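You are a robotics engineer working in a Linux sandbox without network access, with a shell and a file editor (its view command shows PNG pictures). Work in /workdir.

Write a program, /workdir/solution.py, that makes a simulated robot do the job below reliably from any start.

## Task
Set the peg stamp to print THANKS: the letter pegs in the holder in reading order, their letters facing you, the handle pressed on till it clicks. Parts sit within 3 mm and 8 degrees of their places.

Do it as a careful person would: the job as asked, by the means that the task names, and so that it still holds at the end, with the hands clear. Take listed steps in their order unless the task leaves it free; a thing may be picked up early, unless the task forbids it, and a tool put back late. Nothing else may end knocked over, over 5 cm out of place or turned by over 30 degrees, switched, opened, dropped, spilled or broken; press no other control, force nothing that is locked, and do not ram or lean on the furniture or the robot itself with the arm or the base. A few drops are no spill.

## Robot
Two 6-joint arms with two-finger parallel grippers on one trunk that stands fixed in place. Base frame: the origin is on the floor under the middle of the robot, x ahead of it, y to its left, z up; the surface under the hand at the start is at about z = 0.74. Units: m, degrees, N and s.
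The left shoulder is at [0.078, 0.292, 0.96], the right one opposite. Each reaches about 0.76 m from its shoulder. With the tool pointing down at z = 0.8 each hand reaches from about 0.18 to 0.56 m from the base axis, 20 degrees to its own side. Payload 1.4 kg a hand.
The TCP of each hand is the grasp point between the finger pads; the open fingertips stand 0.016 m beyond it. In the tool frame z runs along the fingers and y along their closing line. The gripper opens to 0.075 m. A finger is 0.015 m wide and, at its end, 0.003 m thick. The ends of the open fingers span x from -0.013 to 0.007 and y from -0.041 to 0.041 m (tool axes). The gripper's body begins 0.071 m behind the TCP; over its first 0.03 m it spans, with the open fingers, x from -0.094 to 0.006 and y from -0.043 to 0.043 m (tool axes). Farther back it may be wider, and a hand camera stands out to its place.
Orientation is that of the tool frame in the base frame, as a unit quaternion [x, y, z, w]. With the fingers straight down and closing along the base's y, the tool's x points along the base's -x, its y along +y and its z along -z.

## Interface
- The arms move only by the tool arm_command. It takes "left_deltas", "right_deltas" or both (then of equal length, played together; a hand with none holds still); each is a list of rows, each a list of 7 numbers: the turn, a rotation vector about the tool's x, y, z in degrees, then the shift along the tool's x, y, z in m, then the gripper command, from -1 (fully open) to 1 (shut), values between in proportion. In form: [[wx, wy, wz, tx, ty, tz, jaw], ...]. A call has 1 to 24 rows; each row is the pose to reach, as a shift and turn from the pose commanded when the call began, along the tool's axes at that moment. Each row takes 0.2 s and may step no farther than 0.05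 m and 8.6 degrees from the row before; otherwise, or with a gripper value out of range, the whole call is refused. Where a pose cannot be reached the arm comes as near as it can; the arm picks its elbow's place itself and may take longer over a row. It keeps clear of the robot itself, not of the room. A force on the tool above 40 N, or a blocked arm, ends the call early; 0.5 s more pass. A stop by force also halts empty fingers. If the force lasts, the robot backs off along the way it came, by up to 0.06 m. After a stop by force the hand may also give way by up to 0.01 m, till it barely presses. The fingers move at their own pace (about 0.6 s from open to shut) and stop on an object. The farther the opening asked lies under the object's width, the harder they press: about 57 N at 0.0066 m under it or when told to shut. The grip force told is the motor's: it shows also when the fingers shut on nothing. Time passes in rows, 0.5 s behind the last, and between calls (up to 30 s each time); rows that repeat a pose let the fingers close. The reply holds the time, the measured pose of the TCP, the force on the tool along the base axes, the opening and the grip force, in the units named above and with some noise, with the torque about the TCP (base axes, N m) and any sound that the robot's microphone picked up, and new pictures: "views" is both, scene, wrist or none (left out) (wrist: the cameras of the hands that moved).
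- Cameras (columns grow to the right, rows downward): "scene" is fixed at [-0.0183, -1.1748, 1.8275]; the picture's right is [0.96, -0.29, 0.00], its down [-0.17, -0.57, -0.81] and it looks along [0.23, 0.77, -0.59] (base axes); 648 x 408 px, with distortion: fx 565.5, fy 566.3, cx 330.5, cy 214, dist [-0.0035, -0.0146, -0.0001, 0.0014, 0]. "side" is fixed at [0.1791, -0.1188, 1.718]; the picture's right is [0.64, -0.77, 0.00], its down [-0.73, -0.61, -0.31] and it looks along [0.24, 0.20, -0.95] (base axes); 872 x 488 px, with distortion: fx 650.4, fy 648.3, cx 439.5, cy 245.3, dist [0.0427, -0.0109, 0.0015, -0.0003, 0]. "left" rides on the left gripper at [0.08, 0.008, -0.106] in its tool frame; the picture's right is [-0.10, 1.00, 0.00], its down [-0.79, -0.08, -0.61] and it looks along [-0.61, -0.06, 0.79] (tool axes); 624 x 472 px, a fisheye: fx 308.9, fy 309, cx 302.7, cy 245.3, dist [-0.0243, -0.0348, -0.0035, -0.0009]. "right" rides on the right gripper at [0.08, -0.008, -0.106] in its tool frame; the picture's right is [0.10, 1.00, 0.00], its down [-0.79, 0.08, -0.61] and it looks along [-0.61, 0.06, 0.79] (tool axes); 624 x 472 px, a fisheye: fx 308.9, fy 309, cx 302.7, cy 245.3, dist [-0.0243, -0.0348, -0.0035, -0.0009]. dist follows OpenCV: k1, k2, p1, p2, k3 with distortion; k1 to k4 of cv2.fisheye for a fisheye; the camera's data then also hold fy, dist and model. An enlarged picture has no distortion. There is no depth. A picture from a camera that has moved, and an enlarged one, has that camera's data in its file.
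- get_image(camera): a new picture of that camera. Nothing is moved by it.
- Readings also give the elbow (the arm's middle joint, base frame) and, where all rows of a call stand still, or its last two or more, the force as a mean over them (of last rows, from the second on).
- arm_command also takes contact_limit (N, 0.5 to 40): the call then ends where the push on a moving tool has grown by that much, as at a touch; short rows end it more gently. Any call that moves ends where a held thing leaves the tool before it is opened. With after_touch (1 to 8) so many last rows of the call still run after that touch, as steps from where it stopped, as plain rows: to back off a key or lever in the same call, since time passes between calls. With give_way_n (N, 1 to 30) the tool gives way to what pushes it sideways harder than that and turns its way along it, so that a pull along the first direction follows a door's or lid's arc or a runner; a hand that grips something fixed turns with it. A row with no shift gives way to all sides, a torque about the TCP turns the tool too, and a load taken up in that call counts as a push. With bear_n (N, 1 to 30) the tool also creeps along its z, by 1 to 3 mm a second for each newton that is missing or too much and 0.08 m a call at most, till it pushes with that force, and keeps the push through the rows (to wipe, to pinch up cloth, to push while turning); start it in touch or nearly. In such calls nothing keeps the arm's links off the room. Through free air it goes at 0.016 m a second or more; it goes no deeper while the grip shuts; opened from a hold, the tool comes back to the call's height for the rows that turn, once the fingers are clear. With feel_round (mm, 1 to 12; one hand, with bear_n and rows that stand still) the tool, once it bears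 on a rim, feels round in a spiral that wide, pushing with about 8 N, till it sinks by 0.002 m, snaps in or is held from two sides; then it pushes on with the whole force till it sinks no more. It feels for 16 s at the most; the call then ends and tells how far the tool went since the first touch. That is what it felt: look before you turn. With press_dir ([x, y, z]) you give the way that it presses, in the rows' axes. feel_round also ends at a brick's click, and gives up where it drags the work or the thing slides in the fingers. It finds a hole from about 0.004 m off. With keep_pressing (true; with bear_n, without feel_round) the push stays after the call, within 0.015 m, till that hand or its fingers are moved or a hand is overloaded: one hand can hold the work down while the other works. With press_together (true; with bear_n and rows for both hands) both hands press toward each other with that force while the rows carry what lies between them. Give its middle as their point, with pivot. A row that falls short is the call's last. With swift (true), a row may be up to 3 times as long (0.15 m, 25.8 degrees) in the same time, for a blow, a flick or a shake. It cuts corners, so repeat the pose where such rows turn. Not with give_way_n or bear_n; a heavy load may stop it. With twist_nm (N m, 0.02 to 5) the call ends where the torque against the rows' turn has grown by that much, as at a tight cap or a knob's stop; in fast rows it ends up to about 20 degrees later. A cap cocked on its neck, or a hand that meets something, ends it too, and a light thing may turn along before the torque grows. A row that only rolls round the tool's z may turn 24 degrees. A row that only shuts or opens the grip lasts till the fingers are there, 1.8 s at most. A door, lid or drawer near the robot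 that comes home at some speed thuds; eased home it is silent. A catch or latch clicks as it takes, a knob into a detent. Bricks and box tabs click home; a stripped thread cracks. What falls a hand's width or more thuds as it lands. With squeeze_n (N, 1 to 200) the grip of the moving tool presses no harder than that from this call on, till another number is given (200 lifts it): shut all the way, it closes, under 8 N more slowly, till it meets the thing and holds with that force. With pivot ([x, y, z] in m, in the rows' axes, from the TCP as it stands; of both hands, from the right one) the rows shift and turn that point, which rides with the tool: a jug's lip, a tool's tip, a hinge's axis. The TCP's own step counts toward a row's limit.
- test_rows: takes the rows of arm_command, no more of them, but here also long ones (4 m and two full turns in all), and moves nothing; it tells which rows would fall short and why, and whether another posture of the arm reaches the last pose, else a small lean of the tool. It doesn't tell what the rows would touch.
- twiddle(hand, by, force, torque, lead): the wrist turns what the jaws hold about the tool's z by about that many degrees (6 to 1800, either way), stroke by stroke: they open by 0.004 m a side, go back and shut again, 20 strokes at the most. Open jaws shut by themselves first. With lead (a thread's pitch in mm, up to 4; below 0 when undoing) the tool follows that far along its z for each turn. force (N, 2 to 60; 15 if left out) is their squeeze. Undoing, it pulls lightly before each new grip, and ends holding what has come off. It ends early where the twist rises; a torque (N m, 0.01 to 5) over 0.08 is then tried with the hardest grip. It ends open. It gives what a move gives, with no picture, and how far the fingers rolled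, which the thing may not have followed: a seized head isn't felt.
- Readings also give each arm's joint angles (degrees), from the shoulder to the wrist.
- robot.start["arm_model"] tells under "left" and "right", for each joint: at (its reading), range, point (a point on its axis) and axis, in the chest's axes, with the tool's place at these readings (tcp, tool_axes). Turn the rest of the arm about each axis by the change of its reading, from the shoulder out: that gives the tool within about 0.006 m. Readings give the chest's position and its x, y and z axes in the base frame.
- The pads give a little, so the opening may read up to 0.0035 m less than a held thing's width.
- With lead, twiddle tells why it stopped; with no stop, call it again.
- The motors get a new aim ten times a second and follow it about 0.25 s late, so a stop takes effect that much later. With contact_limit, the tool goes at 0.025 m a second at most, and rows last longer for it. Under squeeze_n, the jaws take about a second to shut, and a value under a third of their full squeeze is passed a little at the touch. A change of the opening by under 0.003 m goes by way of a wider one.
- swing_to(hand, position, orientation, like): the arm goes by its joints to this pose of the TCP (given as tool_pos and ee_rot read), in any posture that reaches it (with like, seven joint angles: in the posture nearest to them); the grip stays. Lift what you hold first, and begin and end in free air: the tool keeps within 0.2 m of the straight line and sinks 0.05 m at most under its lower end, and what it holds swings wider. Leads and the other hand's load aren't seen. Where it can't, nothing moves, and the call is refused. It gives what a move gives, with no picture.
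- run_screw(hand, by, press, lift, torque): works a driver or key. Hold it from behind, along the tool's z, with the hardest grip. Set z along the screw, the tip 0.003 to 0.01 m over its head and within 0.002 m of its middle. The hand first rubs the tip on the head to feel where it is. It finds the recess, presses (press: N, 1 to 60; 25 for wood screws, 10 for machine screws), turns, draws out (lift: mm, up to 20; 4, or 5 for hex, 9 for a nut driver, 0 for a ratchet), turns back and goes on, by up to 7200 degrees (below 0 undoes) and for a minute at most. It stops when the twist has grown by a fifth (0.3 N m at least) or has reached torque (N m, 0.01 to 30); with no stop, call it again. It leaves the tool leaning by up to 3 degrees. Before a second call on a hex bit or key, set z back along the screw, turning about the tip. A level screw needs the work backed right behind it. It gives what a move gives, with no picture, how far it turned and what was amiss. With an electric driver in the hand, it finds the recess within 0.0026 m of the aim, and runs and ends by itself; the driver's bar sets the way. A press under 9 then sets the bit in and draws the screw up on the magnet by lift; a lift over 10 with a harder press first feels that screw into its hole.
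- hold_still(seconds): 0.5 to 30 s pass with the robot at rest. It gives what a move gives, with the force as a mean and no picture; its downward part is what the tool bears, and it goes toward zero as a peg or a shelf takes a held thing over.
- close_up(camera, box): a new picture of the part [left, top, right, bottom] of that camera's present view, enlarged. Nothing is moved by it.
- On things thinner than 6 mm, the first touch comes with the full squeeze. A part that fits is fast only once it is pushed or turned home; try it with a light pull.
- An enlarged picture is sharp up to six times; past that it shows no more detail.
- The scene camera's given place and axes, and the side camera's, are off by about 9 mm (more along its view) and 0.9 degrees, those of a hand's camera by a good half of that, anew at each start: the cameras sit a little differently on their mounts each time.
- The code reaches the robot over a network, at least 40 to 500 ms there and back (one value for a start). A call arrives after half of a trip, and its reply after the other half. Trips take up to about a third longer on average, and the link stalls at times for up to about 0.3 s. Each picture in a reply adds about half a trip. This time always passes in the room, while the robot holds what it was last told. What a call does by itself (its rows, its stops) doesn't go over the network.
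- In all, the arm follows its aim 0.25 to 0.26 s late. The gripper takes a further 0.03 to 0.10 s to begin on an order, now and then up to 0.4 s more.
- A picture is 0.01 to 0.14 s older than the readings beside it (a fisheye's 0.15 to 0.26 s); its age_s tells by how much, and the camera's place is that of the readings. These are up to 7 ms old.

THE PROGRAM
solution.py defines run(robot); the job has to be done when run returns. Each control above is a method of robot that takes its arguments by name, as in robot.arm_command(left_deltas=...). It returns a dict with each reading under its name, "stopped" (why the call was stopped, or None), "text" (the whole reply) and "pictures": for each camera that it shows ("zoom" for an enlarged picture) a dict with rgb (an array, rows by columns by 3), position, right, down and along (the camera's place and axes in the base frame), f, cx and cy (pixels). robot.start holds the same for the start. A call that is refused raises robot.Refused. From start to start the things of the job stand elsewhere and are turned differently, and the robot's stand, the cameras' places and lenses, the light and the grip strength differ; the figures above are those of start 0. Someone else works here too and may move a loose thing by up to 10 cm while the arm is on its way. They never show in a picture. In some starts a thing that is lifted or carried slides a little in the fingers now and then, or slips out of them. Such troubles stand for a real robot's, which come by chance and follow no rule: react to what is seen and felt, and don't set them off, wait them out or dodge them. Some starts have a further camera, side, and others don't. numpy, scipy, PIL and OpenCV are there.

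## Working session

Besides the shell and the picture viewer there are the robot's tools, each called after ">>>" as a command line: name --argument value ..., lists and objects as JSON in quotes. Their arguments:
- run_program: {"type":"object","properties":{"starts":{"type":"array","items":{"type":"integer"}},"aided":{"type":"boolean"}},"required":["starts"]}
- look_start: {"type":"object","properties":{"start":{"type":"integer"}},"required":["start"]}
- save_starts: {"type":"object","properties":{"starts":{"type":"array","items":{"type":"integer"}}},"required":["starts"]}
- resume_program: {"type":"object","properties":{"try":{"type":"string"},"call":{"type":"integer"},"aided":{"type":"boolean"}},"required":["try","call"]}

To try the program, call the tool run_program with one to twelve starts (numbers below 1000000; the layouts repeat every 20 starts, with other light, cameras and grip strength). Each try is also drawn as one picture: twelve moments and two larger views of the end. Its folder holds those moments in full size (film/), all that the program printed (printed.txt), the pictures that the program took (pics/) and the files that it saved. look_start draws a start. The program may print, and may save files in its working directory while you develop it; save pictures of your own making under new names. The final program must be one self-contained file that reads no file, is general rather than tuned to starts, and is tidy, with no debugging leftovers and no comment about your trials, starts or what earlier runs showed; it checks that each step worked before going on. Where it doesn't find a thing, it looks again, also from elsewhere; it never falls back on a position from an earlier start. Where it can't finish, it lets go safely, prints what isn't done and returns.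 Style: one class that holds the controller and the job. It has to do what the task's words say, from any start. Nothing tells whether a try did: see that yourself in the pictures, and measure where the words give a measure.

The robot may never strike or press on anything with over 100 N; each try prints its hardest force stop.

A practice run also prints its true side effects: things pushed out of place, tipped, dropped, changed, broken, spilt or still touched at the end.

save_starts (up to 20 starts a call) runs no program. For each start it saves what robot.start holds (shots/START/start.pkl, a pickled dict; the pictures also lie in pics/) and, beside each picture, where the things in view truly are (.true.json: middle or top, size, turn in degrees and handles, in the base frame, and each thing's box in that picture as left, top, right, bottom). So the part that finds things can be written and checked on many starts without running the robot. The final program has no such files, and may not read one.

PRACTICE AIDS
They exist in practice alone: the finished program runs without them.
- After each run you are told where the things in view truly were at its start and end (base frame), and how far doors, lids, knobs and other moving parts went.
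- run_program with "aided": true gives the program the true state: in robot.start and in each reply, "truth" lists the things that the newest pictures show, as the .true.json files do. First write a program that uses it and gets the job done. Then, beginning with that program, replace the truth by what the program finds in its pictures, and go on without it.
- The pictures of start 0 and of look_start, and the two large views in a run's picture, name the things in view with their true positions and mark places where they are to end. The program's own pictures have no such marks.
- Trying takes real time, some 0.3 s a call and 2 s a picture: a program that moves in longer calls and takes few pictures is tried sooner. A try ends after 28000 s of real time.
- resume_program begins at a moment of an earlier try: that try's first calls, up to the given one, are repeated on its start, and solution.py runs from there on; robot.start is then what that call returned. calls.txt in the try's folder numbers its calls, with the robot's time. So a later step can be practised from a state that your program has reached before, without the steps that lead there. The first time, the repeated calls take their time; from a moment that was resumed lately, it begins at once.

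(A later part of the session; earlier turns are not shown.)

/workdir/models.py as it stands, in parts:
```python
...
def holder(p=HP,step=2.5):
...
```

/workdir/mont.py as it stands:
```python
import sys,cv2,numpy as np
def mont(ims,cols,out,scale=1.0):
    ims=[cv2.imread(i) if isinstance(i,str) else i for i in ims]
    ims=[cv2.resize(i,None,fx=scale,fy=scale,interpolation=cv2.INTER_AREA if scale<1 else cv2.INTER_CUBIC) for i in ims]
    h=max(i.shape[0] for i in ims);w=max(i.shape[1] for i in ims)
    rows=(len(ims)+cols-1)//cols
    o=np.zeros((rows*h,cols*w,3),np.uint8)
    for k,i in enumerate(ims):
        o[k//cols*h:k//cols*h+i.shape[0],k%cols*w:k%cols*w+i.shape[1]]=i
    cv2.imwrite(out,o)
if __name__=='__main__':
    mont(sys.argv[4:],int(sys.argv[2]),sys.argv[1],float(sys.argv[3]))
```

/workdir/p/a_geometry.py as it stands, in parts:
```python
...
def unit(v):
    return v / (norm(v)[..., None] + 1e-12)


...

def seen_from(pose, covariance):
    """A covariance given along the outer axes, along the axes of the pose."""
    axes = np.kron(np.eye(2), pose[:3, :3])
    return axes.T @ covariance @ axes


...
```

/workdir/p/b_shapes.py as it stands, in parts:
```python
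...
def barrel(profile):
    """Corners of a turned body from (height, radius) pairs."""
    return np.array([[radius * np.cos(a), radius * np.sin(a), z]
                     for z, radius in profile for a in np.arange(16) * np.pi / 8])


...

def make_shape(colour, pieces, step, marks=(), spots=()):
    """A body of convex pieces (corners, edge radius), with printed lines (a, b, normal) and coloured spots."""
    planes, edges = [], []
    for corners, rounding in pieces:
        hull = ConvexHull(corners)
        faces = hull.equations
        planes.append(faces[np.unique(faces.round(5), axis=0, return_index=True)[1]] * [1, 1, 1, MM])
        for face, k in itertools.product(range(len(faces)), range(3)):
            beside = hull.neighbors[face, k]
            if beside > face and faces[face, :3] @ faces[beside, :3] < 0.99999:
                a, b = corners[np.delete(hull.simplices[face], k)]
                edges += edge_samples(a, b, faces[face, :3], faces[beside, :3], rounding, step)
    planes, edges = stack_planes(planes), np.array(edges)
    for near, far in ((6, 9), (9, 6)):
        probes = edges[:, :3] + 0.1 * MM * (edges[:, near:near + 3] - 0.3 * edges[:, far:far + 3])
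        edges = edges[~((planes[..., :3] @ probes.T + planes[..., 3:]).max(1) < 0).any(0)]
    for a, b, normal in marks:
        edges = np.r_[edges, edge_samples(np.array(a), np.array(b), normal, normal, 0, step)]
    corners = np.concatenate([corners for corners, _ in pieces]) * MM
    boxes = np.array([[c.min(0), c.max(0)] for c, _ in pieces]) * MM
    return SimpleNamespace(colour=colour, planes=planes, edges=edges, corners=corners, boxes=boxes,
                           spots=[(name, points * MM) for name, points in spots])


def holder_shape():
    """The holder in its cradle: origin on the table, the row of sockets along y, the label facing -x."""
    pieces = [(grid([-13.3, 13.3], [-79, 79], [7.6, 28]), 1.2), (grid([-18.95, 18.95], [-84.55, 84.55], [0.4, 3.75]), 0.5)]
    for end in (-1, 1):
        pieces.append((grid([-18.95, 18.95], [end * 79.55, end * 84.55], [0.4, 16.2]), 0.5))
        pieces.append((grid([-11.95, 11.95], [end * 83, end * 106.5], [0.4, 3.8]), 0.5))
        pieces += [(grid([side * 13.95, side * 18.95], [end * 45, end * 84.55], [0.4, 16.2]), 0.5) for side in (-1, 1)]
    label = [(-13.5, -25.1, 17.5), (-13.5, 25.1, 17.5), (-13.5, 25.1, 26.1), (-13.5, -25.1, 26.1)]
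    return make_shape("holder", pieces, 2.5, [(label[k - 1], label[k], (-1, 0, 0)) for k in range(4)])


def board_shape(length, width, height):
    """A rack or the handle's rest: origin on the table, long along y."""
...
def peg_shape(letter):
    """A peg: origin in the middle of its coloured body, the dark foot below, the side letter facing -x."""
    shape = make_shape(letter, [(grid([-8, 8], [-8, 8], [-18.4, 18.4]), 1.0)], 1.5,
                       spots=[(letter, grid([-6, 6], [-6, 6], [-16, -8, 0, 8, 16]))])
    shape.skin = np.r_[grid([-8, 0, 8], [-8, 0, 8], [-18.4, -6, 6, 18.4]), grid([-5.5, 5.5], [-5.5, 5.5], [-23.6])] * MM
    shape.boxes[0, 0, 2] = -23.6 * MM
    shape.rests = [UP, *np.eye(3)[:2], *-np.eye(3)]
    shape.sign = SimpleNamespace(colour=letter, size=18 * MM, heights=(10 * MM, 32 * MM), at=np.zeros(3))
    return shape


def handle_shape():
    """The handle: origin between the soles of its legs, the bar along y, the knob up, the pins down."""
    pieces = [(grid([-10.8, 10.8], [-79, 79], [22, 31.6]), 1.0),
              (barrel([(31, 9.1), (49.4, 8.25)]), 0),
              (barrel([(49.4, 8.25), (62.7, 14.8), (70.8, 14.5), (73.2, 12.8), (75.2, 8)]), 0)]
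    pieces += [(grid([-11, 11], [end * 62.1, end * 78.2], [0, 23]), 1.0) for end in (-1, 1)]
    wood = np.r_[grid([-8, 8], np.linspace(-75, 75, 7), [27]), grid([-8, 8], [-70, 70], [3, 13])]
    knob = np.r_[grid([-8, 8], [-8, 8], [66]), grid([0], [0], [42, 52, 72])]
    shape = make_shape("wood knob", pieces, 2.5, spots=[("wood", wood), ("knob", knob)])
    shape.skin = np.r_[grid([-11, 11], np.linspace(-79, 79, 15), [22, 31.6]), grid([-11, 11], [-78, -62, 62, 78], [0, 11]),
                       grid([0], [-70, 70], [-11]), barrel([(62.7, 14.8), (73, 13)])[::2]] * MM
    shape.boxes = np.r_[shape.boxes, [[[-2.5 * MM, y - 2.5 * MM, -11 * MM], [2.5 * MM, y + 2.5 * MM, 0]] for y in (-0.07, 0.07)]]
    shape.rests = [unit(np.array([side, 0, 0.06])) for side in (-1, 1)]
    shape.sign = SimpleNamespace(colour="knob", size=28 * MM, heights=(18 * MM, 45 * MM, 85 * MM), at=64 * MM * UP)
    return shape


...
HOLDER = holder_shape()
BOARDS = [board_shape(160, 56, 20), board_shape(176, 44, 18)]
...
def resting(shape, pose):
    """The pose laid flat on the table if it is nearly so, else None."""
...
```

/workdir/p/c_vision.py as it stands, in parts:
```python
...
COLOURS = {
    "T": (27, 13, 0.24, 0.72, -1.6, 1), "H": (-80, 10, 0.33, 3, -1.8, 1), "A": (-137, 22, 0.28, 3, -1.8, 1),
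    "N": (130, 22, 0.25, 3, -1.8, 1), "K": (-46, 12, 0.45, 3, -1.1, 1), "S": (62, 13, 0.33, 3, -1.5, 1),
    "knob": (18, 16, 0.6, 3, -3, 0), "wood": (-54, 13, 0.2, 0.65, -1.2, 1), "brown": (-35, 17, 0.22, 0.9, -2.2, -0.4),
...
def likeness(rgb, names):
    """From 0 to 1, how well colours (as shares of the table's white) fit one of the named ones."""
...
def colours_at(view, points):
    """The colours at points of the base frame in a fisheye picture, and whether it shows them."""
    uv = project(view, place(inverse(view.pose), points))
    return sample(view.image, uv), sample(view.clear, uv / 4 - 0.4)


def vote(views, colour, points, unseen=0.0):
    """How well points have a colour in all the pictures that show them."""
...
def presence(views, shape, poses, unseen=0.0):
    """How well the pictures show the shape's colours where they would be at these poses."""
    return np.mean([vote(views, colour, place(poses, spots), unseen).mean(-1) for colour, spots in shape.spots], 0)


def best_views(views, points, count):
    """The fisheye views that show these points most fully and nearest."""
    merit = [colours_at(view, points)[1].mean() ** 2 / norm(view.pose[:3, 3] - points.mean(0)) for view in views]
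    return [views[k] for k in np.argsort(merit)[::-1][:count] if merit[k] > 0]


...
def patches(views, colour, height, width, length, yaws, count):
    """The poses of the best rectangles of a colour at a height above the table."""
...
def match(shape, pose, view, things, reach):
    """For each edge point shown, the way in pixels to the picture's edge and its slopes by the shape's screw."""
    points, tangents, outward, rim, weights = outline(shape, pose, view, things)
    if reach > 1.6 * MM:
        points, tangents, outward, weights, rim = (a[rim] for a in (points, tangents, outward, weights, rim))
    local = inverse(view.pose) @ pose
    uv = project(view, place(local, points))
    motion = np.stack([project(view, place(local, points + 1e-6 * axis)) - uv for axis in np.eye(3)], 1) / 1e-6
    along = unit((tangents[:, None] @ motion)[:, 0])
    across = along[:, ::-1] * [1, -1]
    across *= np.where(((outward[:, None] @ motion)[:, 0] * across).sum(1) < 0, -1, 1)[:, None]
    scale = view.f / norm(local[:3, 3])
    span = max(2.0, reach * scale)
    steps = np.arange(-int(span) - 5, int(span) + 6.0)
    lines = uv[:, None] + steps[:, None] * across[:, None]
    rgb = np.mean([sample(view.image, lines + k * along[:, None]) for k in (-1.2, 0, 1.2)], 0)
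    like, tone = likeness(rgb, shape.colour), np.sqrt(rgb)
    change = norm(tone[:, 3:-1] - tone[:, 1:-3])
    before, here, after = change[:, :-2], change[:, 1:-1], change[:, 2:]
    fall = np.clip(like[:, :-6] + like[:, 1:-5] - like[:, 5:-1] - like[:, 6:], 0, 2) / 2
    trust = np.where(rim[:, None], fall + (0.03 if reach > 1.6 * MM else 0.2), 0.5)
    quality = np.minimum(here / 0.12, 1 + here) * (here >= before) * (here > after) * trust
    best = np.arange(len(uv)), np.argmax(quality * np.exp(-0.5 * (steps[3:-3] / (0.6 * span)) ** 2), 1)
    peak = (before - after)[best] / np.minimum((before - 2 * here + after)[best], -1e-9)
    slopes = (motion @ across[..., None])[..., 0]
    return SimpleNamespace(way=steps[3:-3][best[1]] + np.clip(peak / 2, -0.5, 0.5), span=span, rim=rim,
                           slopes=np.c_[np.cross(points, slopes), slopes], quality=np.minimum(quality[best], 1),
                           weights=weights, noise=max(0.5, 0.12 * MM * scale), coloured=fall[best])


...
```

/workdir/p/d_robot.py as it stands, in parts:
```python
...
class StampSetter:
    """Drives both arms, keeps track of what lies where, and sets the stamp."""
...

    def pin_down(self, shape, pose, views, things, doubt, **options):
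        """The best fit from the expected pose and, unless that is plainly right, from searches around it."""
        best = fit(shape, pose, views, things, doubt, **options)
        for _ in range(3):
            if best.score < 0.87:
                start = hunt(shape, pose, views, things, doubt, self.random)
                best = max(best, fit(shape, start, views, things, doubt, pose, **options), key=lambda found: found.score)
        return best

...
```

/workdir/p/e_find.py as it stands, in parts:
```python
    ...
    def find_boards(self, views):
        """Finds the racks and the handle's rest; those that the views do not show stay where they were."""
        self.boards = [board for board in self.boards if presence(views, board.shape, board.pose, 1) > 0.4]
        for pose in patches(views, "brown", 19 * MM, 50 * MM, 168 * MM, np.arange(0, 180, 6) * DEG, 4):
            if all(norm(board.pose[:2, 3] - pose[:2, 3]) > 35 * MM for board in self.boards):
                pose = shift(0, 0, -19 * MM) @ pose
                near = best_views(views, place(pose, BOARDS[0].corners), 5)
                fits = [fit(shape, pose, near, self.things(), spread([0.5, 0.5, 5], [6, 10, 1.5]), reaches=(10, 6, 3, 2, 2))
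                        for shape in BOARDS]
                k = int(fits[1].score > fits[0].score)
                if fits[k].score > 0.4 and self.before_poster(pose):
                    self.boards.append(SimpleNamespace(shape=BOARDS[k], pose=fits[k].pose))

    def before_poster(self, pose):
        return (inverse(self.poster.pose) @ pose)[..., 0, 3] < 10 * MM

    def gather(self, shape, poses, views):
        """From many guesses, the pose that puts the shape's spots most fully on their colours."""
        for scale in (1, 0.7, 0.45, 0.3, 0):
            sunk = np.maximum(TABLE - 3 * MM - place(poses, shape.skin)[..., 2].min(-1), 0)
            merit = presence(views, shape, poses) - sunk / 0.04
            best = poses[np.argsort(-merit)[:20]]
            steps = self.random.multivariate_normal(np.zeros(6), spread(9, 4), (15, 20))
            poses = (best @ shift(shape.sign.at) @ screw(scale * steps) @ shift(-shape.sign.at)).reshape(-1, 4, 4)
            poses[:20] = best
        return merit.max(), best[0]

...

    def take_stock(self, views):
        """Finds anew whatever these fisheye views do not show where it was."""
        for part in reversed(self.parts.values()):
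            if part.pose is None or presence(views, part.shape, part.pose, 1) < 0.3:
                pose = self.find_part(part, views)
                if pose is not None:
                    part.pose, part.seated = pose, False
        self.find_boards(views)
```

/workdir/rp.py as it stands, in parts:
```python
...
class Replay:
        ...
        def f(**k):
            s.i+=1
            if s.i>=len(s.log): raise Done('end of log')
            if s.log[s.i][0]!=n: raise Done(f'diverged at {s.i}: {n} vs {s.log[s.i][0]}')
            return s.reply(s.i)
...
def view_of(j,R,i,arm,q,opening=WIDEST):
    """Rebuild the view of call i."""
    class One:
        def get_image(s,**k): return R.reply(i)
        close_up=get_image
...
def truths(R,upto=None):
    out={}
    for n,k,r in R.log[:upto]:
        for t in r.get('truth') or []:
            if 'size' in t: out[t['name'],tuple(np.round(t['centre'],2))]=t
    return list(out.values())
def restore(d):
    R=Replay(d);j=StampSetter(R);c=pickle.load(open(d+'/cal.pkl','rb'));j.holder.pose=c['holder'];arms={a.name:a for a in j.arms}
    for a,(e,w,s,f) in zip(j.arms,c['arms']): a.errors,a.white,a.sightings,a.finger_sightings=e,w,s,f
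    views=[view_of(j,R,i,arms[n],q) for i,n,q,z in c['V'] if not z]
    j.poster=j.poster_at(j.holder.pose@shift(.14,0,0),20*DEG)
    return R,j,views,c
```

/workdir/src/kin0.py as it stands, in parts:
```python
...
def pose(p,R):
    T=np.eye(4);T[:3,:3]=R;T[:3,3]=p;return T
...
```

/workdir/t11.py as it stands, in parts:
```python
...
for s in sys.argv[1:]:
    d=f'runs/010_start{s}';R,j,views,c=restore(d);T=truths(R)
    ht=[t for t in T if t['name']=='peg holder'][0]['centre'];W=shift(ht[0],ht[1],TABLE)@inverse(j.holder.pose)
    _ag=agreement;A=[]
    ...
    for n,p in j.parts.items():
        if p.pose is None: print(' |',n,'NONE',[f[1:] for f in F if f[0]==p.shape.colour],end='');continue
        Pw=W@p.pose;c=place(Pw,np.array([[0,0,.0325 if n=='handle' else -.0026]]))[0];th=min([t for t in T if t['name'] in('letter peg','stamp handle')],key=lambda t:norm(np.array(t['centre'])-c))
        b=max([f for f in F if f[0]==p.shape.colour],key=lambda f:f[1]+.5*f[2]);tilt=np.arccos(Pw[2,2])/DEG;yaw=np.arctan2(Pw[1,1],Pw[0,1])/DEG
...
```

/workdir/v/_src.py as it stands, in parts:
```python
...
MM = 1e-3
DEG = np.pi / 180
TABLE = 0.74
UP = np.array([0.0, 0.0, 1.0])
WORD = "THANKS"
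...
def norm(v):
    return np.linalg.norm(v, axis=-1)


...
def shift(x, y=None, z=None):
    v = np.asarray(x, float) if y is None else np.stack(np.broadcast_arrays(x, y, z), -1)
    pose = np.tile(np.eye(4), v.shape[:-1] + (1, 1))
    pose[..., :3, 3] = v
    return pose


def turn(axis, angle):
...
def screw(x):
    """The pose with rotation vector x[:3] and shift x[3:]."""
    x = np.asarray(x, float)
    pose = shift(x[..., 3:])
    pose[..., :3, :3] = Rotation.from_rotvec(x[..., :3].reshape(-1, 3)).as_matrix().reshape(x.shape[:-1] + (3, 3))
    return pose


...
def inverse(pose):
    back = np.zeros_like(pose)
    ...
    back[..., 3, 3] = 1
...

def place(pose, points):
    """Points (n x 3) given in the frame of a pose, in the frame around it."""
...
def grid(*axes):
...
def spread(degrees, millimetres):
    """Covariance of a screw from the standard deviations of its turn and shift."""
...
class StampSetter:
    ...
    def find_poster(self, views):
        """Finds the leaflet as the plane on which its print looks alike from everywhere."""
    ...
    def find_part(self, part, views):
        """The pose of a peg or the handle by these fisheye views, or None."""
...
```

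View /workdir/v/m.png

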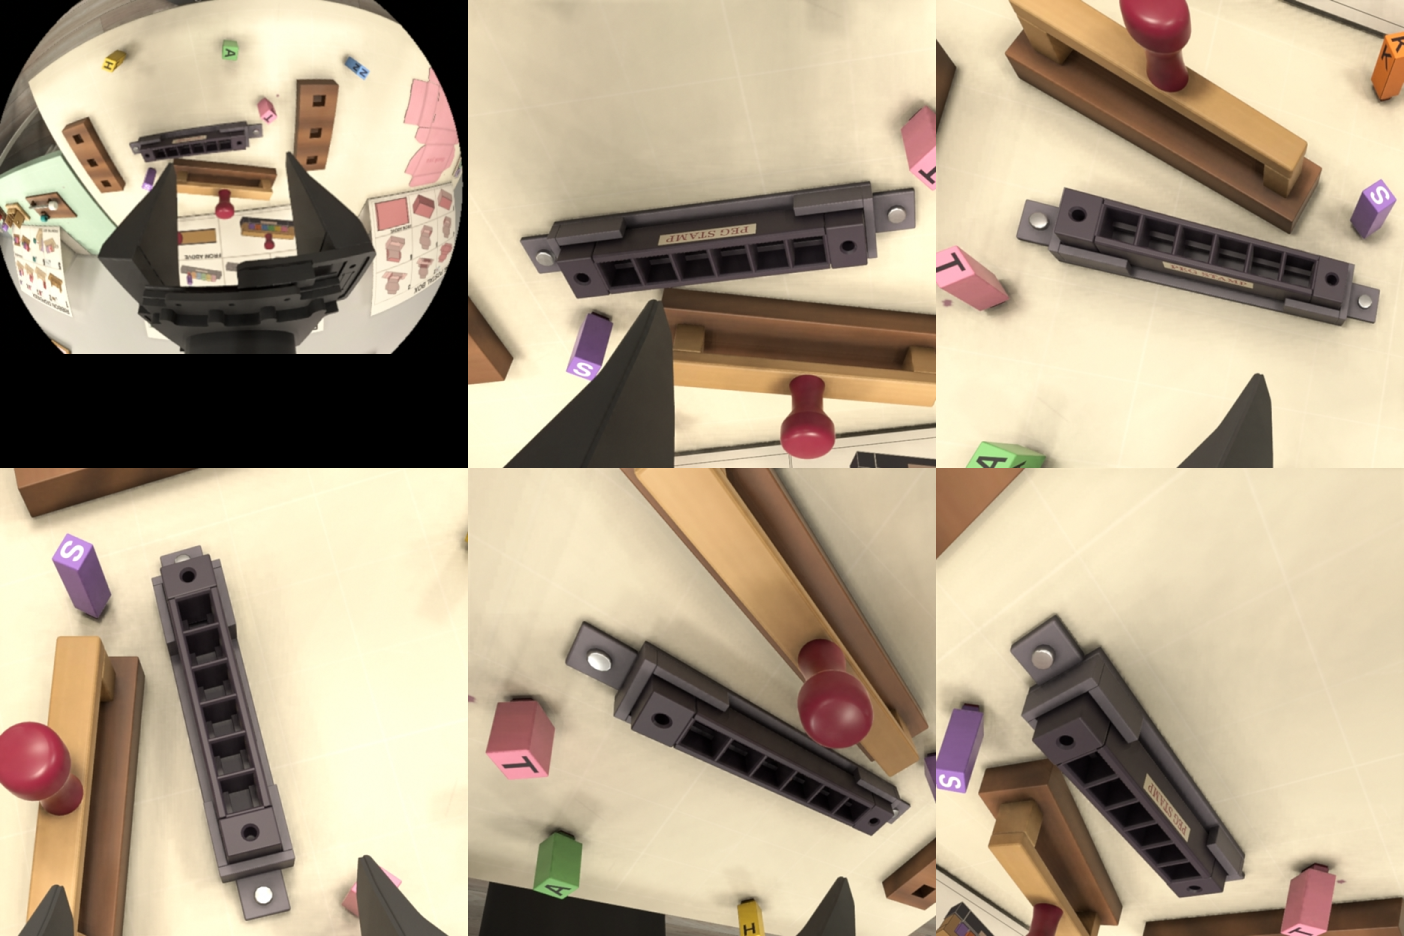

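```bash
cd /workdir && cat > t12.py <<'E'
exec(open('rp.py').read())
# colours of the true pegs in the survey views
def hsl(rgb):
    l=np.log(rgb);r,b=l[...,0]-l[...,1],l[...,2]-l[...,1]
    return np.stack([np.degrees(np.arctan2(b,r)),np.hypot(r,b),l[...,1]+np.maximum(np.maximum(r,b),0)],-1)
for s in sys.argv[1:]:
    d=f'runs/010_start{s}';R,j,views,c=restore(d);T=truths(R)
    ht=[t for t in T if t['name']=='peg holder'][0]['centre'];W=shift(ht[0],ht[1],TABLE)@inverse(j.holder.pose)
    print('start',s)
    for t in T:
        if t['name']!='letter peg': continue
        P=inverse(W)@shift(t['centre'])@turn(2,t['yaw']*DEG)@turn(1,t['tilt']*DEG)
        pts=place(P,grid([-4,4],[-4,4],[-8,0,8,14])*MM)
        near=best_views(views,pts,6)
        v={n:vote(near,n,pts).mean() for n in WORD};n=max(v,key=v.get)
        C=np.concatenate([colours_at(w,pts)[0][colours_at(w,pts)[1]>.9] for w in near]);H=hsl(C)
        cands=[p for h in (10*MM,32*MM) for p in patches(views,n,h,18*MM,18*MM,[0],3)]
        print('  ',n,'%.2f'%v[n],'all %.2f'%vote(views,n,pts).mean(),P[:2,3],np.percentile(H,[20,50,80],axis=0).T.ravel(),np.array([norm(p[:2,3]-P[:2,3])*1e3 for p in cands]).round())
E
python t12.py 0 4 7 10 19
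```

```text
start 0
   T 0.80 all 0.86 [0.38 0.13] [20.11 24.4  34.36  0.38  0.42  0.46 -0.44 -0.31 -0.14] [  2. 427. 469.   2. 451. 424.]
   H 0.91 all 0.93 [ 0.28 -0.05] [-82.01 -80.66 -79.31   0.57   0.72   0.86  -0.5   -0.26  -0.12] [  4. 508. 468.   2. 434.]
   A 0.93 all 0.97 [0.3  0.09] [-141.73 -137.79 -131.66    0.39    0.44    0.5    -0.56   -0.39   -0.18] [  4. 400. 439.   0. 363.]
   N 0.94 all 0.95 [0.32 0.25] [125.81 127.75 129.35   0.39   0.44   0.47  -0.53  -0.37  -0.25] [  6.  30.  82.   6.  18. 356.]
   K 0.85 all 0.89 [ 0.59 -0.07] [-52.11 -49.61 -46.41   0.57   0.69   0.76  -0.37  -0.2   -0.09] [  2.  21.   4.  23. 189.]
   S 0.66 all 0.79 [ 0.49 -0.07] [64.74 68.93 75.76  0.33  0.44  0.55 -0.24  0.    0.16] [  2. 322. 251.   2. 228. 314.]
start 4
   T 0.90 all 0.91 [0.61 0.32] [20.41 25.05 27.65  0.4   0.44  0.47 -0.33 -0.24 -0.16] [  4. 237. 318.   4. 313. 234.]
   H 0.91 all 0.92 [ 0.38 -0.17] [-81.87 -80.19 -78.89   0.67   0.74   0.85  -0.41  -0.36  -0.23] [  2.  30.  65.   2. 489.]
   A 0.93 all 0.93 [ 0.52 -0.17] [-135.59 -128.82 -126.41    0.44    0.52    0.55   -0.95   -0.78   -0.53] [  9.  33.  57.   1. 382.  25.]
   N 0.93 all 0.97 [0.44 0.07] [123.36 126.08 128.43   0.39   0.43   0.49  -0.4   -0.18   0.03] [  2. 330.   2. 303.]
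   K 0.88 all 0.89 [ 0.39 -0.08] [-48.98 -45.55 -42.25   0.58   0.64   0.72  -0.37  -0.25  -0.04] [  5.   1. 402.]
   S 0.74 all 0.81 [0.58 0.19] [64.87 67.57 70.61  0.36  0.49  0.57 -0.39 -0.22  0.03] [  5.  27. 189.   1. 166.]
start 7
   T 0.72 all 0.84 [ 0.48 -0.01] [26.25 33.43 39.37  0.32  0.39  0.45 -0.22 -0.05  0.03] [  1. 585. 557.   1. 557. 585.]
   H 0.87 all 0.89 [0.26 0.08] [-84.7  -81.27 -79.46   0.54   0.71   0.81  -0.39  -0.25  -0.09] [  1. 445.  28.   1. 413.]
   A 0.91 all 0.95 [0.27 0.12] [-141.14 -134.06 -132.01    0.38    0.44    0.5    -0.57   -0.36   -0.15] [  3.  24. 406.   2. 377.]
   N 0.93 all 0.95 [0.54 0.28] [122.87 124.67 126.29   0.36   0.41   0.43  -0.44  -0.35  -0.21] [ 5. 31. 99.  5. 21. 80.]
   K 0.69 all 0.80 [0.31 0.04] [-49.69 -46.95 -41.53   0.45   0.54   0.75  -0.34  -0.16   0.01] [2. 2.]
   S 0.67 all 0.74 [0.33 0.11] [66.32 68.7  75.15  0.33  0.46  0.55 -0.28 -0.    0.15] [  2. 475. 318.   2. 293. 522.]
start 10
   T 0.78 all 0.84 [0.26 0.23] [20.28 24.14 37.15  0.37  0.45  0.49 -0.38 -0.28 -0.11] [  5. 461. 324.   1. 328. 438.]
   H 0.91 all 0.93 [ 0.54 -0.17] [-82.01 -80.74 -79.73   0.71   0.84   0.9   -0.32  -0.25  -0.15] [  4.  28. 432.   1. 414.  34.]
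   A 0.90 all 0.94 [0.34 0.05] [-139.33 -133.35 -129.7     0.4     0.48    0.52   -0.61   -0.5    -0.27] [  1. 361.   1. 317.]
   N 0.92 all 0.93 [0.35 0.35] [123.36 125.09 126.44   0.33   0.36   0.41  -0.4   -0.33  -0.23] [  7.  31. 461.   7.  18. 290.]
   K 0.51 all 0.71 [0.46 0.18] [-50.98 -47.73 -42.88   0.38   0.47   0.68  -0.39  -0.22  -0.02] [  2.  31. 350.   3. 142. 321.]
   S 0.69 all 0.82 [0.34 0.17] [62.01 65.54 76.76  0.35  0.52  0.58 -0.48 -0.27  0.21] [  3. 435. 417.   3. 251. 414.]
start 19
   T 0.89 all 0.92 [0.46 0.13] [23.62 28.65 33.46  0.4   0.44  0.48 -0.4  -0.22 -0.03] [  4. 431. 468.   1. 459. 445.]
   H 0.92 all 0.94 [ 0.21 -0.1 ] [-81.19 -80.3  -78.57   0.69   0.81   0.93  -0.55  -0.4   -0.22] [  3.  26.  23.   2. 459.]
   A 0.93 all 0.95 [0.42 0.03] [-141.82 -139.17 -133.96    0.39    0.45    0.48   -0.6    -0.36   -0.12] [  4. 228.   1. 210.]
   N 0.87 all 0.90 [0.43 0.28] [125.5  127.9  129.73   0.39   0.44   0.47  -0.35  -0.25  -0.1 ] [  6.  31. 230.   6.  20. 217.]
   K 0.89 all 0.91 [ 0.27 -0.09] [-50.01 -46.3  -43.68   0.56   0.66   0.74  -0.4   -0.22  -0.04] [  2.  25. 589.   3. 381.]
   S 0.51 all 0.70 [ 0.42 -0.03] [67.28 70.64 79.79  0.29  0.37  0.51 -0.37 -0.03  0.18] [  3. 368. 348.   3. 202. 335.]
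```

```bash
cd /workdir && cat > t13.py <<'E'
exec(open('rp.py').read())
s,n=sys.argv[1:3]
d=f'runs/010_start{s}';R,j,views,c=restore(d);j.find_poster(views)
_fit=fit;F=[]
def ft(shape,pose,vs,*a,**k):
    r=_fit(shape,pose,vs,*a,**k);F.append((pose,vs,r));print(pose[:3,3],pose[2,2].round(2),r.pose[:3,3],r.pose[2,2].round(2),round(r.score,2),round(r.coloured,2),round(r.seen));return r
fit=ft;_g=j.gather
def g(*a):
    r=_g(*a);print('gather',round(r[0],2),r[1][:3,3],r[1][2,2].round(2));return r
j.gather=g
j.find_part(j.parts[n],views)
E
python t13.py 0 T; python t13.py 0 S;python t13.py 10 K
```

```text
gather 0.61 [0.38 0.13 0.76] 0.6
gather 0.83 [0.31 0.55 0.75] 0.36
gather 0.87 [0.58 0.55 0.75] 0.06
gather 0.73 [0.38 0.13 0.76] 0.99
gather 0.88 [0.54 0.55 0.76] -0.58
gather 0.83 [0.32 0.55 0.76] 0.33
[0.54 0.55 0.76] -0.58 [0.54 0.55 0.76] -0.56 0.0 0.02 459
[0.54 0.55 0.76] -0.58 [0.54 0.55 0.76] -0.59 0.0 0.01 459
[0.54 0.55 0.76] -0.58 [0.54 0.55 0.76] -0.61 0.0 0.01 459
[0.58 0.55 0.75] 0.06 [0.58 0.55 0.75] 0.11 0.12 0.13 459
[0.58 0.55 0.75] 0.06 [0.58 0.55 0.75] 0.1 0.11 0.13 459
[0.58 0.55 0.75] 0.06 [0.59 0.55 0.75] 0.09 0.14 0.17 459
[0.32 0.55 0.76] 0.33 [0.32 0.55 0.76] 0.37 0.0 0.04 367
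[0.32 0.55 0.76] 0.33 [0.32 0.55 0.76] 0.32 0.0 0.06 367
[0.32 0.55 0.76] 0.33 [0.32 0.55 0.76] 0.3 0.0 0.07 367
[0.31 0.55 0.75] 0.36 [0.31 0.55 0.75] 0.37 0.0 0.06 367
[0.31 0.55 0.75] 0.36 [0.31 0.55 0.75] 0.34 0.0 0.03 367
[0.31 0.55 0.75] 0.36 [0.31 0.55 0.75] 0.38 0.0 0.09 367
gather 0.42 [ 0.49 -0.07  0.75] 0.4
gather 0.2 [0.64 0.1  0.78] 0.62
[ 0.49 -0.07  0.75] 0.4 [ 0.49 -0.07  0.75] 0.36 0.3 0.33 459
[ 0.49 -0.07  0.75] 0.4 [ 0.49 -0.07  0.75] 0.41 0.28 0.32 459
[ 0.49 -0.07  0.75] 0.4 [ 0.49 -0.07  0.76] 0.41 0.3 0.36 459
gather 0.3 [0.46 0.18 0.76] 0.14
```

```bash
cd /workdir && python - <<'E'
import re
def sub(f,a,b):
    s=open(f).read();assert s.count(a)==1,(f,a,s.count(a));open(f,'w').write(s.replace(a,b))
open('ed.py','w').write('''def sub(f,a,b):
    s=open('/workdir/p/'+f).read();assert s.count(a)==1,(f,a,s.count(a));open('/workdir/p/'+f,'w').write(s.replace(a,b))
''')
from ed import sub
sub('c_vision.py','"T": (27, 13, 0.24, 0.72, -1.6, 1)','"T": (28, 15, 0.24, 0.72, -1.6, 1)')
sub('c_vision.py','"K": (-46, 12, 0.45, 3, -1.1, 1), "S": (62, 13, 0.33, 3, -1.5, 1)','"K": (-46, 12, 0.4, 3, -1.1, 1), "S": (66, 16, 0.29, 3, -1.4, 1)')
sub('b_shapes.py','spots=[(letter, grid([-6, 6], [-6, 6], [-16, -8, 0, 8, 16]))])','spots=[(letter, grid([-5, 5], [-5, 5], [-15, -7.5, 0, 7.5, 15]))])')
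sub('b_shapes.py','''heights=(10 * MM, 32 * MM), at=np.zeros(3))
''','''heights=(12 * MM, 30 * MM), at=np.zeros(3),
                                 halo=barrel([(-14, 15), (0, 15), (14, 15)])[::2] * MM)
''')
sub('b_shapes.py','''at=64 * MM * UP)
''','''at=64 * MM * UP,
                                 halo=barrel([(64, 24)]) * MM)
''')
s=open('p/e_find.py').read()
a=s.index('    def gather');b=s.index('    def take_stock')
s=s[:a]+'''    def gather(self, shape, spot, views):
        """The pose near a spot that best puts the shape's spots on their colours and its halo beside them."""
        turns = screw(np.c_[Rotation.random(1200, self.random).as_rotvec(), np.zeros((1200, 3))])
        poses = spot @ turns @ shift(-shape.sign.at)
        for scale in (1, 1, 0.7, 0.45, 0.3, 0):
            sunk = np.maximum(TABLE - 3 * MM - place(poses, shape.skin)[..., 2].min(-1), 0)
            beside = vote(views, shape.sign.colour, place(poses, shape.sign.halo)).mean(-1)
            merit = presence(views, shape, poses) - 0.8 * beside - sunk / 0.04
            best = poses[np.argsort(-merit)[:20]]
            steps = self.random.multivariate_normal(np.zeros(6), spread(10, 4), (15, 20))
            poses = (best @ shift(shape.sign.at) @ screw(scale * steps) @ shift(-shape.sign.at)).reshape(-1, 4, 4)
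            poses[:20] = best
        return merit.max(), best[0], views

    def find_part(self, part, views):
        """The pose of a peg or the handle by these fisheye views, or None."""
        shape, sign, things = part.shape, part.shape.sign, self.things(but=part)
        spots = [spot for height in sign.heights for spot in patches(views, sign.colour, height, sign.size, sign.size, [0], 3)]
        guesses = [self.gather(shape, spot, best_views(views, spot[None, :3, 3], 6)) for spot in spots
                   if self.before_poster(spot) and vote(views, sign.colour, spot[:3, 3]) > 0.25]
        fits = []
        for merit, pose, near in sorted(guesses, key=lambda guess: -guess[0])[:3]:
            for start in self.variants(part, pose):
                if merit > 0.12 and not any(found.score > 0.85 for found in fits):
                    fits.append(fit(shape, start, near[:5], things, spread(12, 5), reaches=(5, 3, 2, 2, 1.5)))
        best = max(fits, key=lambda found: found.score + 0.5 * found.coloured, default=None)
        if best is None or best.score < 0.5 or best.coloured < 0.25:
            return None
        flat = resting(shape, best.pose)
        return best.pose if flat is None else flat

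    @staticmethod
    def variants(part, pose):
        """Poses from which to fit a part whose rough pose is known: a peg also stood up, and spun."""
        if part.name == "handle":
            return [pose]
        standing = shift(*pose[:2, 3], TABLE + 23.6 * MM)
        return [start @ turn(2, spin * DEG) for start in (pose, standing) for spin in (0, 30, 60)]

'''+s[b:]
open('p/e_find.py','w').write(s)
E
sed -i "s/\[f\[1:\] for f in F if f\[0\]==p.shape.colour\]/np.array([f[1:] for f in F if f[0]==p.shape.colour]).ravel()/" t11.py
(python t11.py 0 2 3 4 7 > v/c1.txt 2>&1 & python t11.py 10 13 14 19 > v/c2.txt 2>&1; wait); grep -v poster v/c1.txt v/c2.txt -h
```

```text
   15.8s | T 1mm t0/0 y-0 0.81 0.75 | H 1mm t180/0 y-0 0.90 0.90 | A 6mm t179/0 y-1 0.96 0.88 | N 4mm t180/0 y3 0.79 0.87 | K 0mm t0/0 y-4 0.87 0.82 | S 5mm t179/0 y-1 0.90 0.83 | handle 3mm t0/0 y0 0.89 0.76
     letter rack 0 [0.73 1.59]     handle rest 1 [0.85 0.33]     letter rack 0 [ 0.49 -0.24]   [0.97 0.44 0.41 0.9  0.91 0.44 0.12 0.1 ]
   20.3s | T 3mm t0/0 y-1 0.85 0.90 | H 2mm t0/0 y6 0.66 0.90 | A 12mm t109/90 y5 0.62 0.81 | N 1mm t0/0 y-1 0.90 0.92 | K 5mm t180/0 y-1 0.93 0.87 | S 1mm t180/0 y-0 0.94 0.91 | handle 1mm t87/86 y-0 0.71 0.76
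     letter rack 0 [1.12 1.31]     handle rest 1 [0.67 0.47]     letter rack 0 [ 0.6  -0.31]   [0.89 0.43 0.41 0.95 0.95 0.46 0.18 0.14]
   22.0s | T 7mm t179/0 y-0 0.83 0.84 | H 0mm t0/0 y1 0.85 0.79 | A 0mm t180/0 y2 0.86 0.88 | N 6mm t179/0 y1 0.74 0.87 | K 5mm t180/0 y3 0.90 0.80 | S 1mm t0/0 y4 0.87 0.90 | handle 1mm t93/93 y0 0.76 0.76
     letter rack 0 [0.31 1.75]     handle rest 1 [ 0.71 -0.54]     letter rack 0 [-0.17  0.55]   [0.89 0.43 0.31 0.91 0.75 0.4  0.26 0.14]
   38.3s | T 5mm t174/0 y-4 0.76 0.85 | H 1mm t0/0 y-10 0.76 0.86 | A 4mm t0/0 y-4 0.64 0.77 | N 6mm t180/0 y-1 0.90 0.78 | K 1mm t0/0 y-2 0.85 0.80 | S 1mm t0/0 y-0 0.97 0.83 | handle 99mm t56/72 y14 0.51 0.68
     letter rack 0 [-0.17  1.7 ]     handle rest 1 [ 0.89 -0.44]     letter rack 1 [-7.45  5.38]   [0.87 0.37 0.42 0.89 0.15 0.43 0.04 0.06]
   33.2s | T 1mm t180/0 y-1 0.62 0.71 | H 1mm t0/0 y-1 0.84 0.85 | A 6mm t180/0 y-1 0.93 0.83 | N 3mm t0/0 y-3 0.79 0.86 | K 5mm t179/0 y-0 0.89 0.69 | S 1mm t180/0 y1 0.92 0.90 | handle 2mm t55/54 y0 0.81 0.73
     letter rack 0 [0.4  0.57]     letter rack 0 [ 0.76 -0.68]     handle rest 1 [ 0.29 -0.31]   [0.98 0.43 0.85 0.39 0.28 0.78 0.18 0.12]
   17.4s | T 1mm t180/0 y0 0.84 0.77 | H 2mm t0/0 y1 0.79 0.87 | A 5mm t180/0 y0 0.86 0.88 | N 1mm t0/0 y-1 0.85 0.80 | K 1mm t180/0 y1 0.85 0.44 | S 1mm t180/0 y-0 0.90 0.86 | handle 1mm t87/86 y0 0.88 0.78
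     letter rack 0 [-0.37 -0.95]     letter rack 0 [0.18 1.46]     handle rest 1 [0.67 0.26]   [0.23 0.16 0.88 0.43 0.98 0.46 0.22 0.69]
   18.1s | T 1mm t180/0 y1 0.87 0.86 | H 0mm t180/0 y1 0.86 0.91 | A 1mm t180/0 y0 0.92 0.88 | N 0mm t0/0 y-1 0.88 0.91 | K 1mm t0/0 y2 0.86 0.90 | S 2mm t180/0 y-4 0.83 0.86 | handle 2mm t95/96 y-0 0.88 0.83
     letter rack 0 [1.26 1.47]     letter rack 0 [ 0.9  -0.69]     handle rest 1 [ 1.29 -0.2 ]   [0.98 0.43 0.9  0.43 0.27 0.97 0.18 0.18]
   17.2s | T 5mm t179/0 y-1 0.92 0.93 | H 1mm t180/0 y0 0.92 0.91 | A 5mm t179/0 y1 0.88 0.87 | N 1mm t0/0 y0 0.89 0.83 | K 0mm t0/0 y0 0.88 0.84 | S 1mm t0/0 y-0 0.96 0.83 | handle 2mm t105/107 y-0 0.87 0.79
     handle rest 1 [ 2.27 -0.65]     letter rack 0 [1.87 2.53]     letter rack 0 [0.72 0.26]   [0.34 0.92 0.93 0.45 0.97 0.48 0.13 0.16]
   42.1s | T 1mm t0/0 y2 0.81 0.84 | H 5mm t178/0 y-3 0.78 0.88 | A 1mm t0/0 y-0 0.85 0.81 | N 3mm t0/0 y-7 0.70 0.83 | K 1mm t0/0 y0 0.86 0.84 | S 7mm t180/0 y1 0.78 0.75 | handle 1mm t87/86 y-0 0.83 0.79
     letter rack 0 [0.26 2.28]     handle rest 1 [0.56 0.12]     letter rack 0 [ 0.59 -1.02]   [0.92 0.38 0.38 0.92 0.19 0.21 0.92 0.43]
```

```bash
cd /workdir && python - <<'E'
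from ed import sub
sub('b_shapes.py','def make_shape(colour, pieces, step, marks=(), spots=()):\n    """A body of convex pieces (corners, edge radius), with printed lines (a, b, normal) and coloured spots."""',
 'def make_shape(colour, pieces, step, marks=(), spots=(), covers=""):\n    """A body of convex pieces (corners, edge radius), with printed lines (a, b, normal) and coloured spots.\n\n    covers names the colours of things that may hide some of it before they are known.\n    """')
sub('b_shapes.py','corners=corners, boxes=boxes,\n','corners=corners, boxes=boxes, covers=covers,\n')
sub('b_shapes.py','for k in range(4)])\n\n\ndef board','for k in range(4)],\n                      covers="wood knob")\n\n\ndef board')
sub('c_vision.py','''    slopes = (motion @ across[..., None])[..., 0]
''','''    slopes = (motion @ across[..., None])[..., 0]
    weights = weights * (1 - likeness(rgb[:, len(steps) // 2 - 2], shape.covers))
''')
sub('a_geometry.py','''def seen_from(pose, covariance):
    """A covariance given along the outer axes, along the axes of the pose."""
    axes = np.kron(np.eye(2), pose[:3, :3])
    return axes.T @ covariance @ axes
''','''def spread_along(pose, direction, millimetres):
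    """Covariance of a pose's screw for a shift along a direction of the frame around it."""
    step = np.r_[0, 0, 0, millimetres * MM * unit(direction) @ pose[:3, :3]]
    return np.outer(step, step)
''')
s=open('p/e_find.py').read()
a=s.index('        guesses = [self.gather');b=s.index('        if best is None or')
s=s[:a]+'''        spots = [spot for spot in spots if self.before_poster(spot) and vote(views, sign.colour, spot[:3, 3]) > 0.25]
        fits = []
        for enough in (1, 0.72, 0.65):
            if all(found.score < enough for found in fits):
                guesses = [self.gather(shape, spot, best_views(views, spot[None, :3, 3], 6)) for spot in spots]
                for merit, pose, near in sorted(guesses, key=lambda guess: -guess[0])[:3]:
                    for start in self.variants(part, pose):
                        if merit > 0.12 and all(found.score < 0.82 for found in fits):
                            fits.append(fit(shape, start, near[:5], things, spread(12, 5), reaches=(5, 3, 2, 2, 1.5)))
        best = max(fits, key=lambda found: found.score + 0.5 * found.coloured, default=None)
'''+s[b:]
s=s.replace('''                fits = [fit(shape, pose, near, self.things(), spread([0.5, 0.5, 5], [6, 10, 1.5]), reaches=(10, 6, 3, 2, 2))
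                        for shape in BOARDS]''','''                doubt = spread([0.5, 0.5, 5], [6, 10, 1.5])
                fits = [self.pin_down(shape, pose, near, self.things(), doubt, 0.6, reaches=(10, 6, 3, 2, 2))
                        for shape in BOARDS]''')
open('p/e_find.py','w').write(s)
sub('d_robot.py','things, doubt, **options):\n        """The best fit from','things, doubt, plain=0.87, **options):\n        """The best fit from')
sub('d_robot.py','best.score < 0.87','best.score < plain')
E
cat > t14.py <<'E'
exec(open('rp.py').read())
for s in sys.argv[1:]:
    d=f'runs/010_start{s}';R=Replay(d);j=StampSetter(R);arms={a.name:a for a in j.arms};n=0
    ht=[t for t in truths(R) if t['name']=='peg holder'][0]['centre']
    for i,(nm,k,r) in enumerate(R.log):
        if nm=='get_image' and i>2 and n<5:
            n+=1;v=view_of(j,R,i,arms[k['camera']],None);out=[]
            for p in patches([v],"holder",18*MM,36*MM,168*MM,np.arange(-28,29,4)*DEG,2):
                p=shift(0,0,-18*MM)@p;f=j.pin_down(HOLDER,p,[v],[],spread(3,8)+spread_along(p,p[:3,3]-v.pose[:3,3],22))
                out.append('%s %.2f %.2f %d'%(((f.pose[:3,3]-[ht[0],ht[1],TABLE])*1e3).round(),f.score,f.coloured,f.seen))
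            print(s,i,out)
E
python t14.py 18 14 10
```

```text
18 5 ['[ -2.   2. -28.] 0.85 0.78 211', '[10.  6. -2.] 0.33 0.41 142']
18 7 ['[  1.   8. -21.] 0.75 0.81 255', '[234. 535.  20.] 0.49 0.29 264']
18 9 ['[-19.   4. -18.] 0.74 0.73 159', '[-12.  20.  -1.] 0.23 0.28 178']
18 12 ['[ 17.   3. -43.] 0.92 0.78 210', '[-388. -102.    4.] 0.44 0.31 278']
18 14 ['[  0.   5. -32.] 0.73 0.78 260', '[230. 543.  12.] 0.44 0.30 261']
14 5 ['[ 24. -10.  -2.] 0.81 0.76 238', '[ 24. -10.  -2.] 0.80 0.76 238']
14 9 ['[  3.  -3. -14.] 0.94 0.75 269', '[  -1. -483.    2.] 0.45 0.18 263']
14 13 ['[16. -4. -3.] 0.95 0.70 269', '[  22. -115.   -9.] 0.46 0.35 198']
14 19 ['[ -1. -11.   4.] 0.93 0.74 283', '[-221.   87.   -1.] 0.81 0.30 158']
14 22 ['[10. -1.  2.] 0.94 0.86 308', '[-395.   62.   29.] 0.58 0.18 118']
10 5 ['[ 6. -8.  2.] 0.95 0.80 268', '[ -76. -351.    2.] 0.19 0.31 254']
10 8 ['[ -3.   1. -12.] 0.98 0.62 252', '[-241.  261.    2.] 0.15 0.11 163']
10 14 ['[  1. -14.   8.] 0.97 0.71 304', '[   2. -106.    8.] 0.41 0.27 264']
10 17 ['[12.  0.  2.] 0.93 0.82 305', '[ -26. -540.    2.] 0.51 0.14 275']
10 20 ['[  8. -12.   3.] 0.94 0.53 316', '[-282.  163.    4.] 0.00 0.07 220']
```

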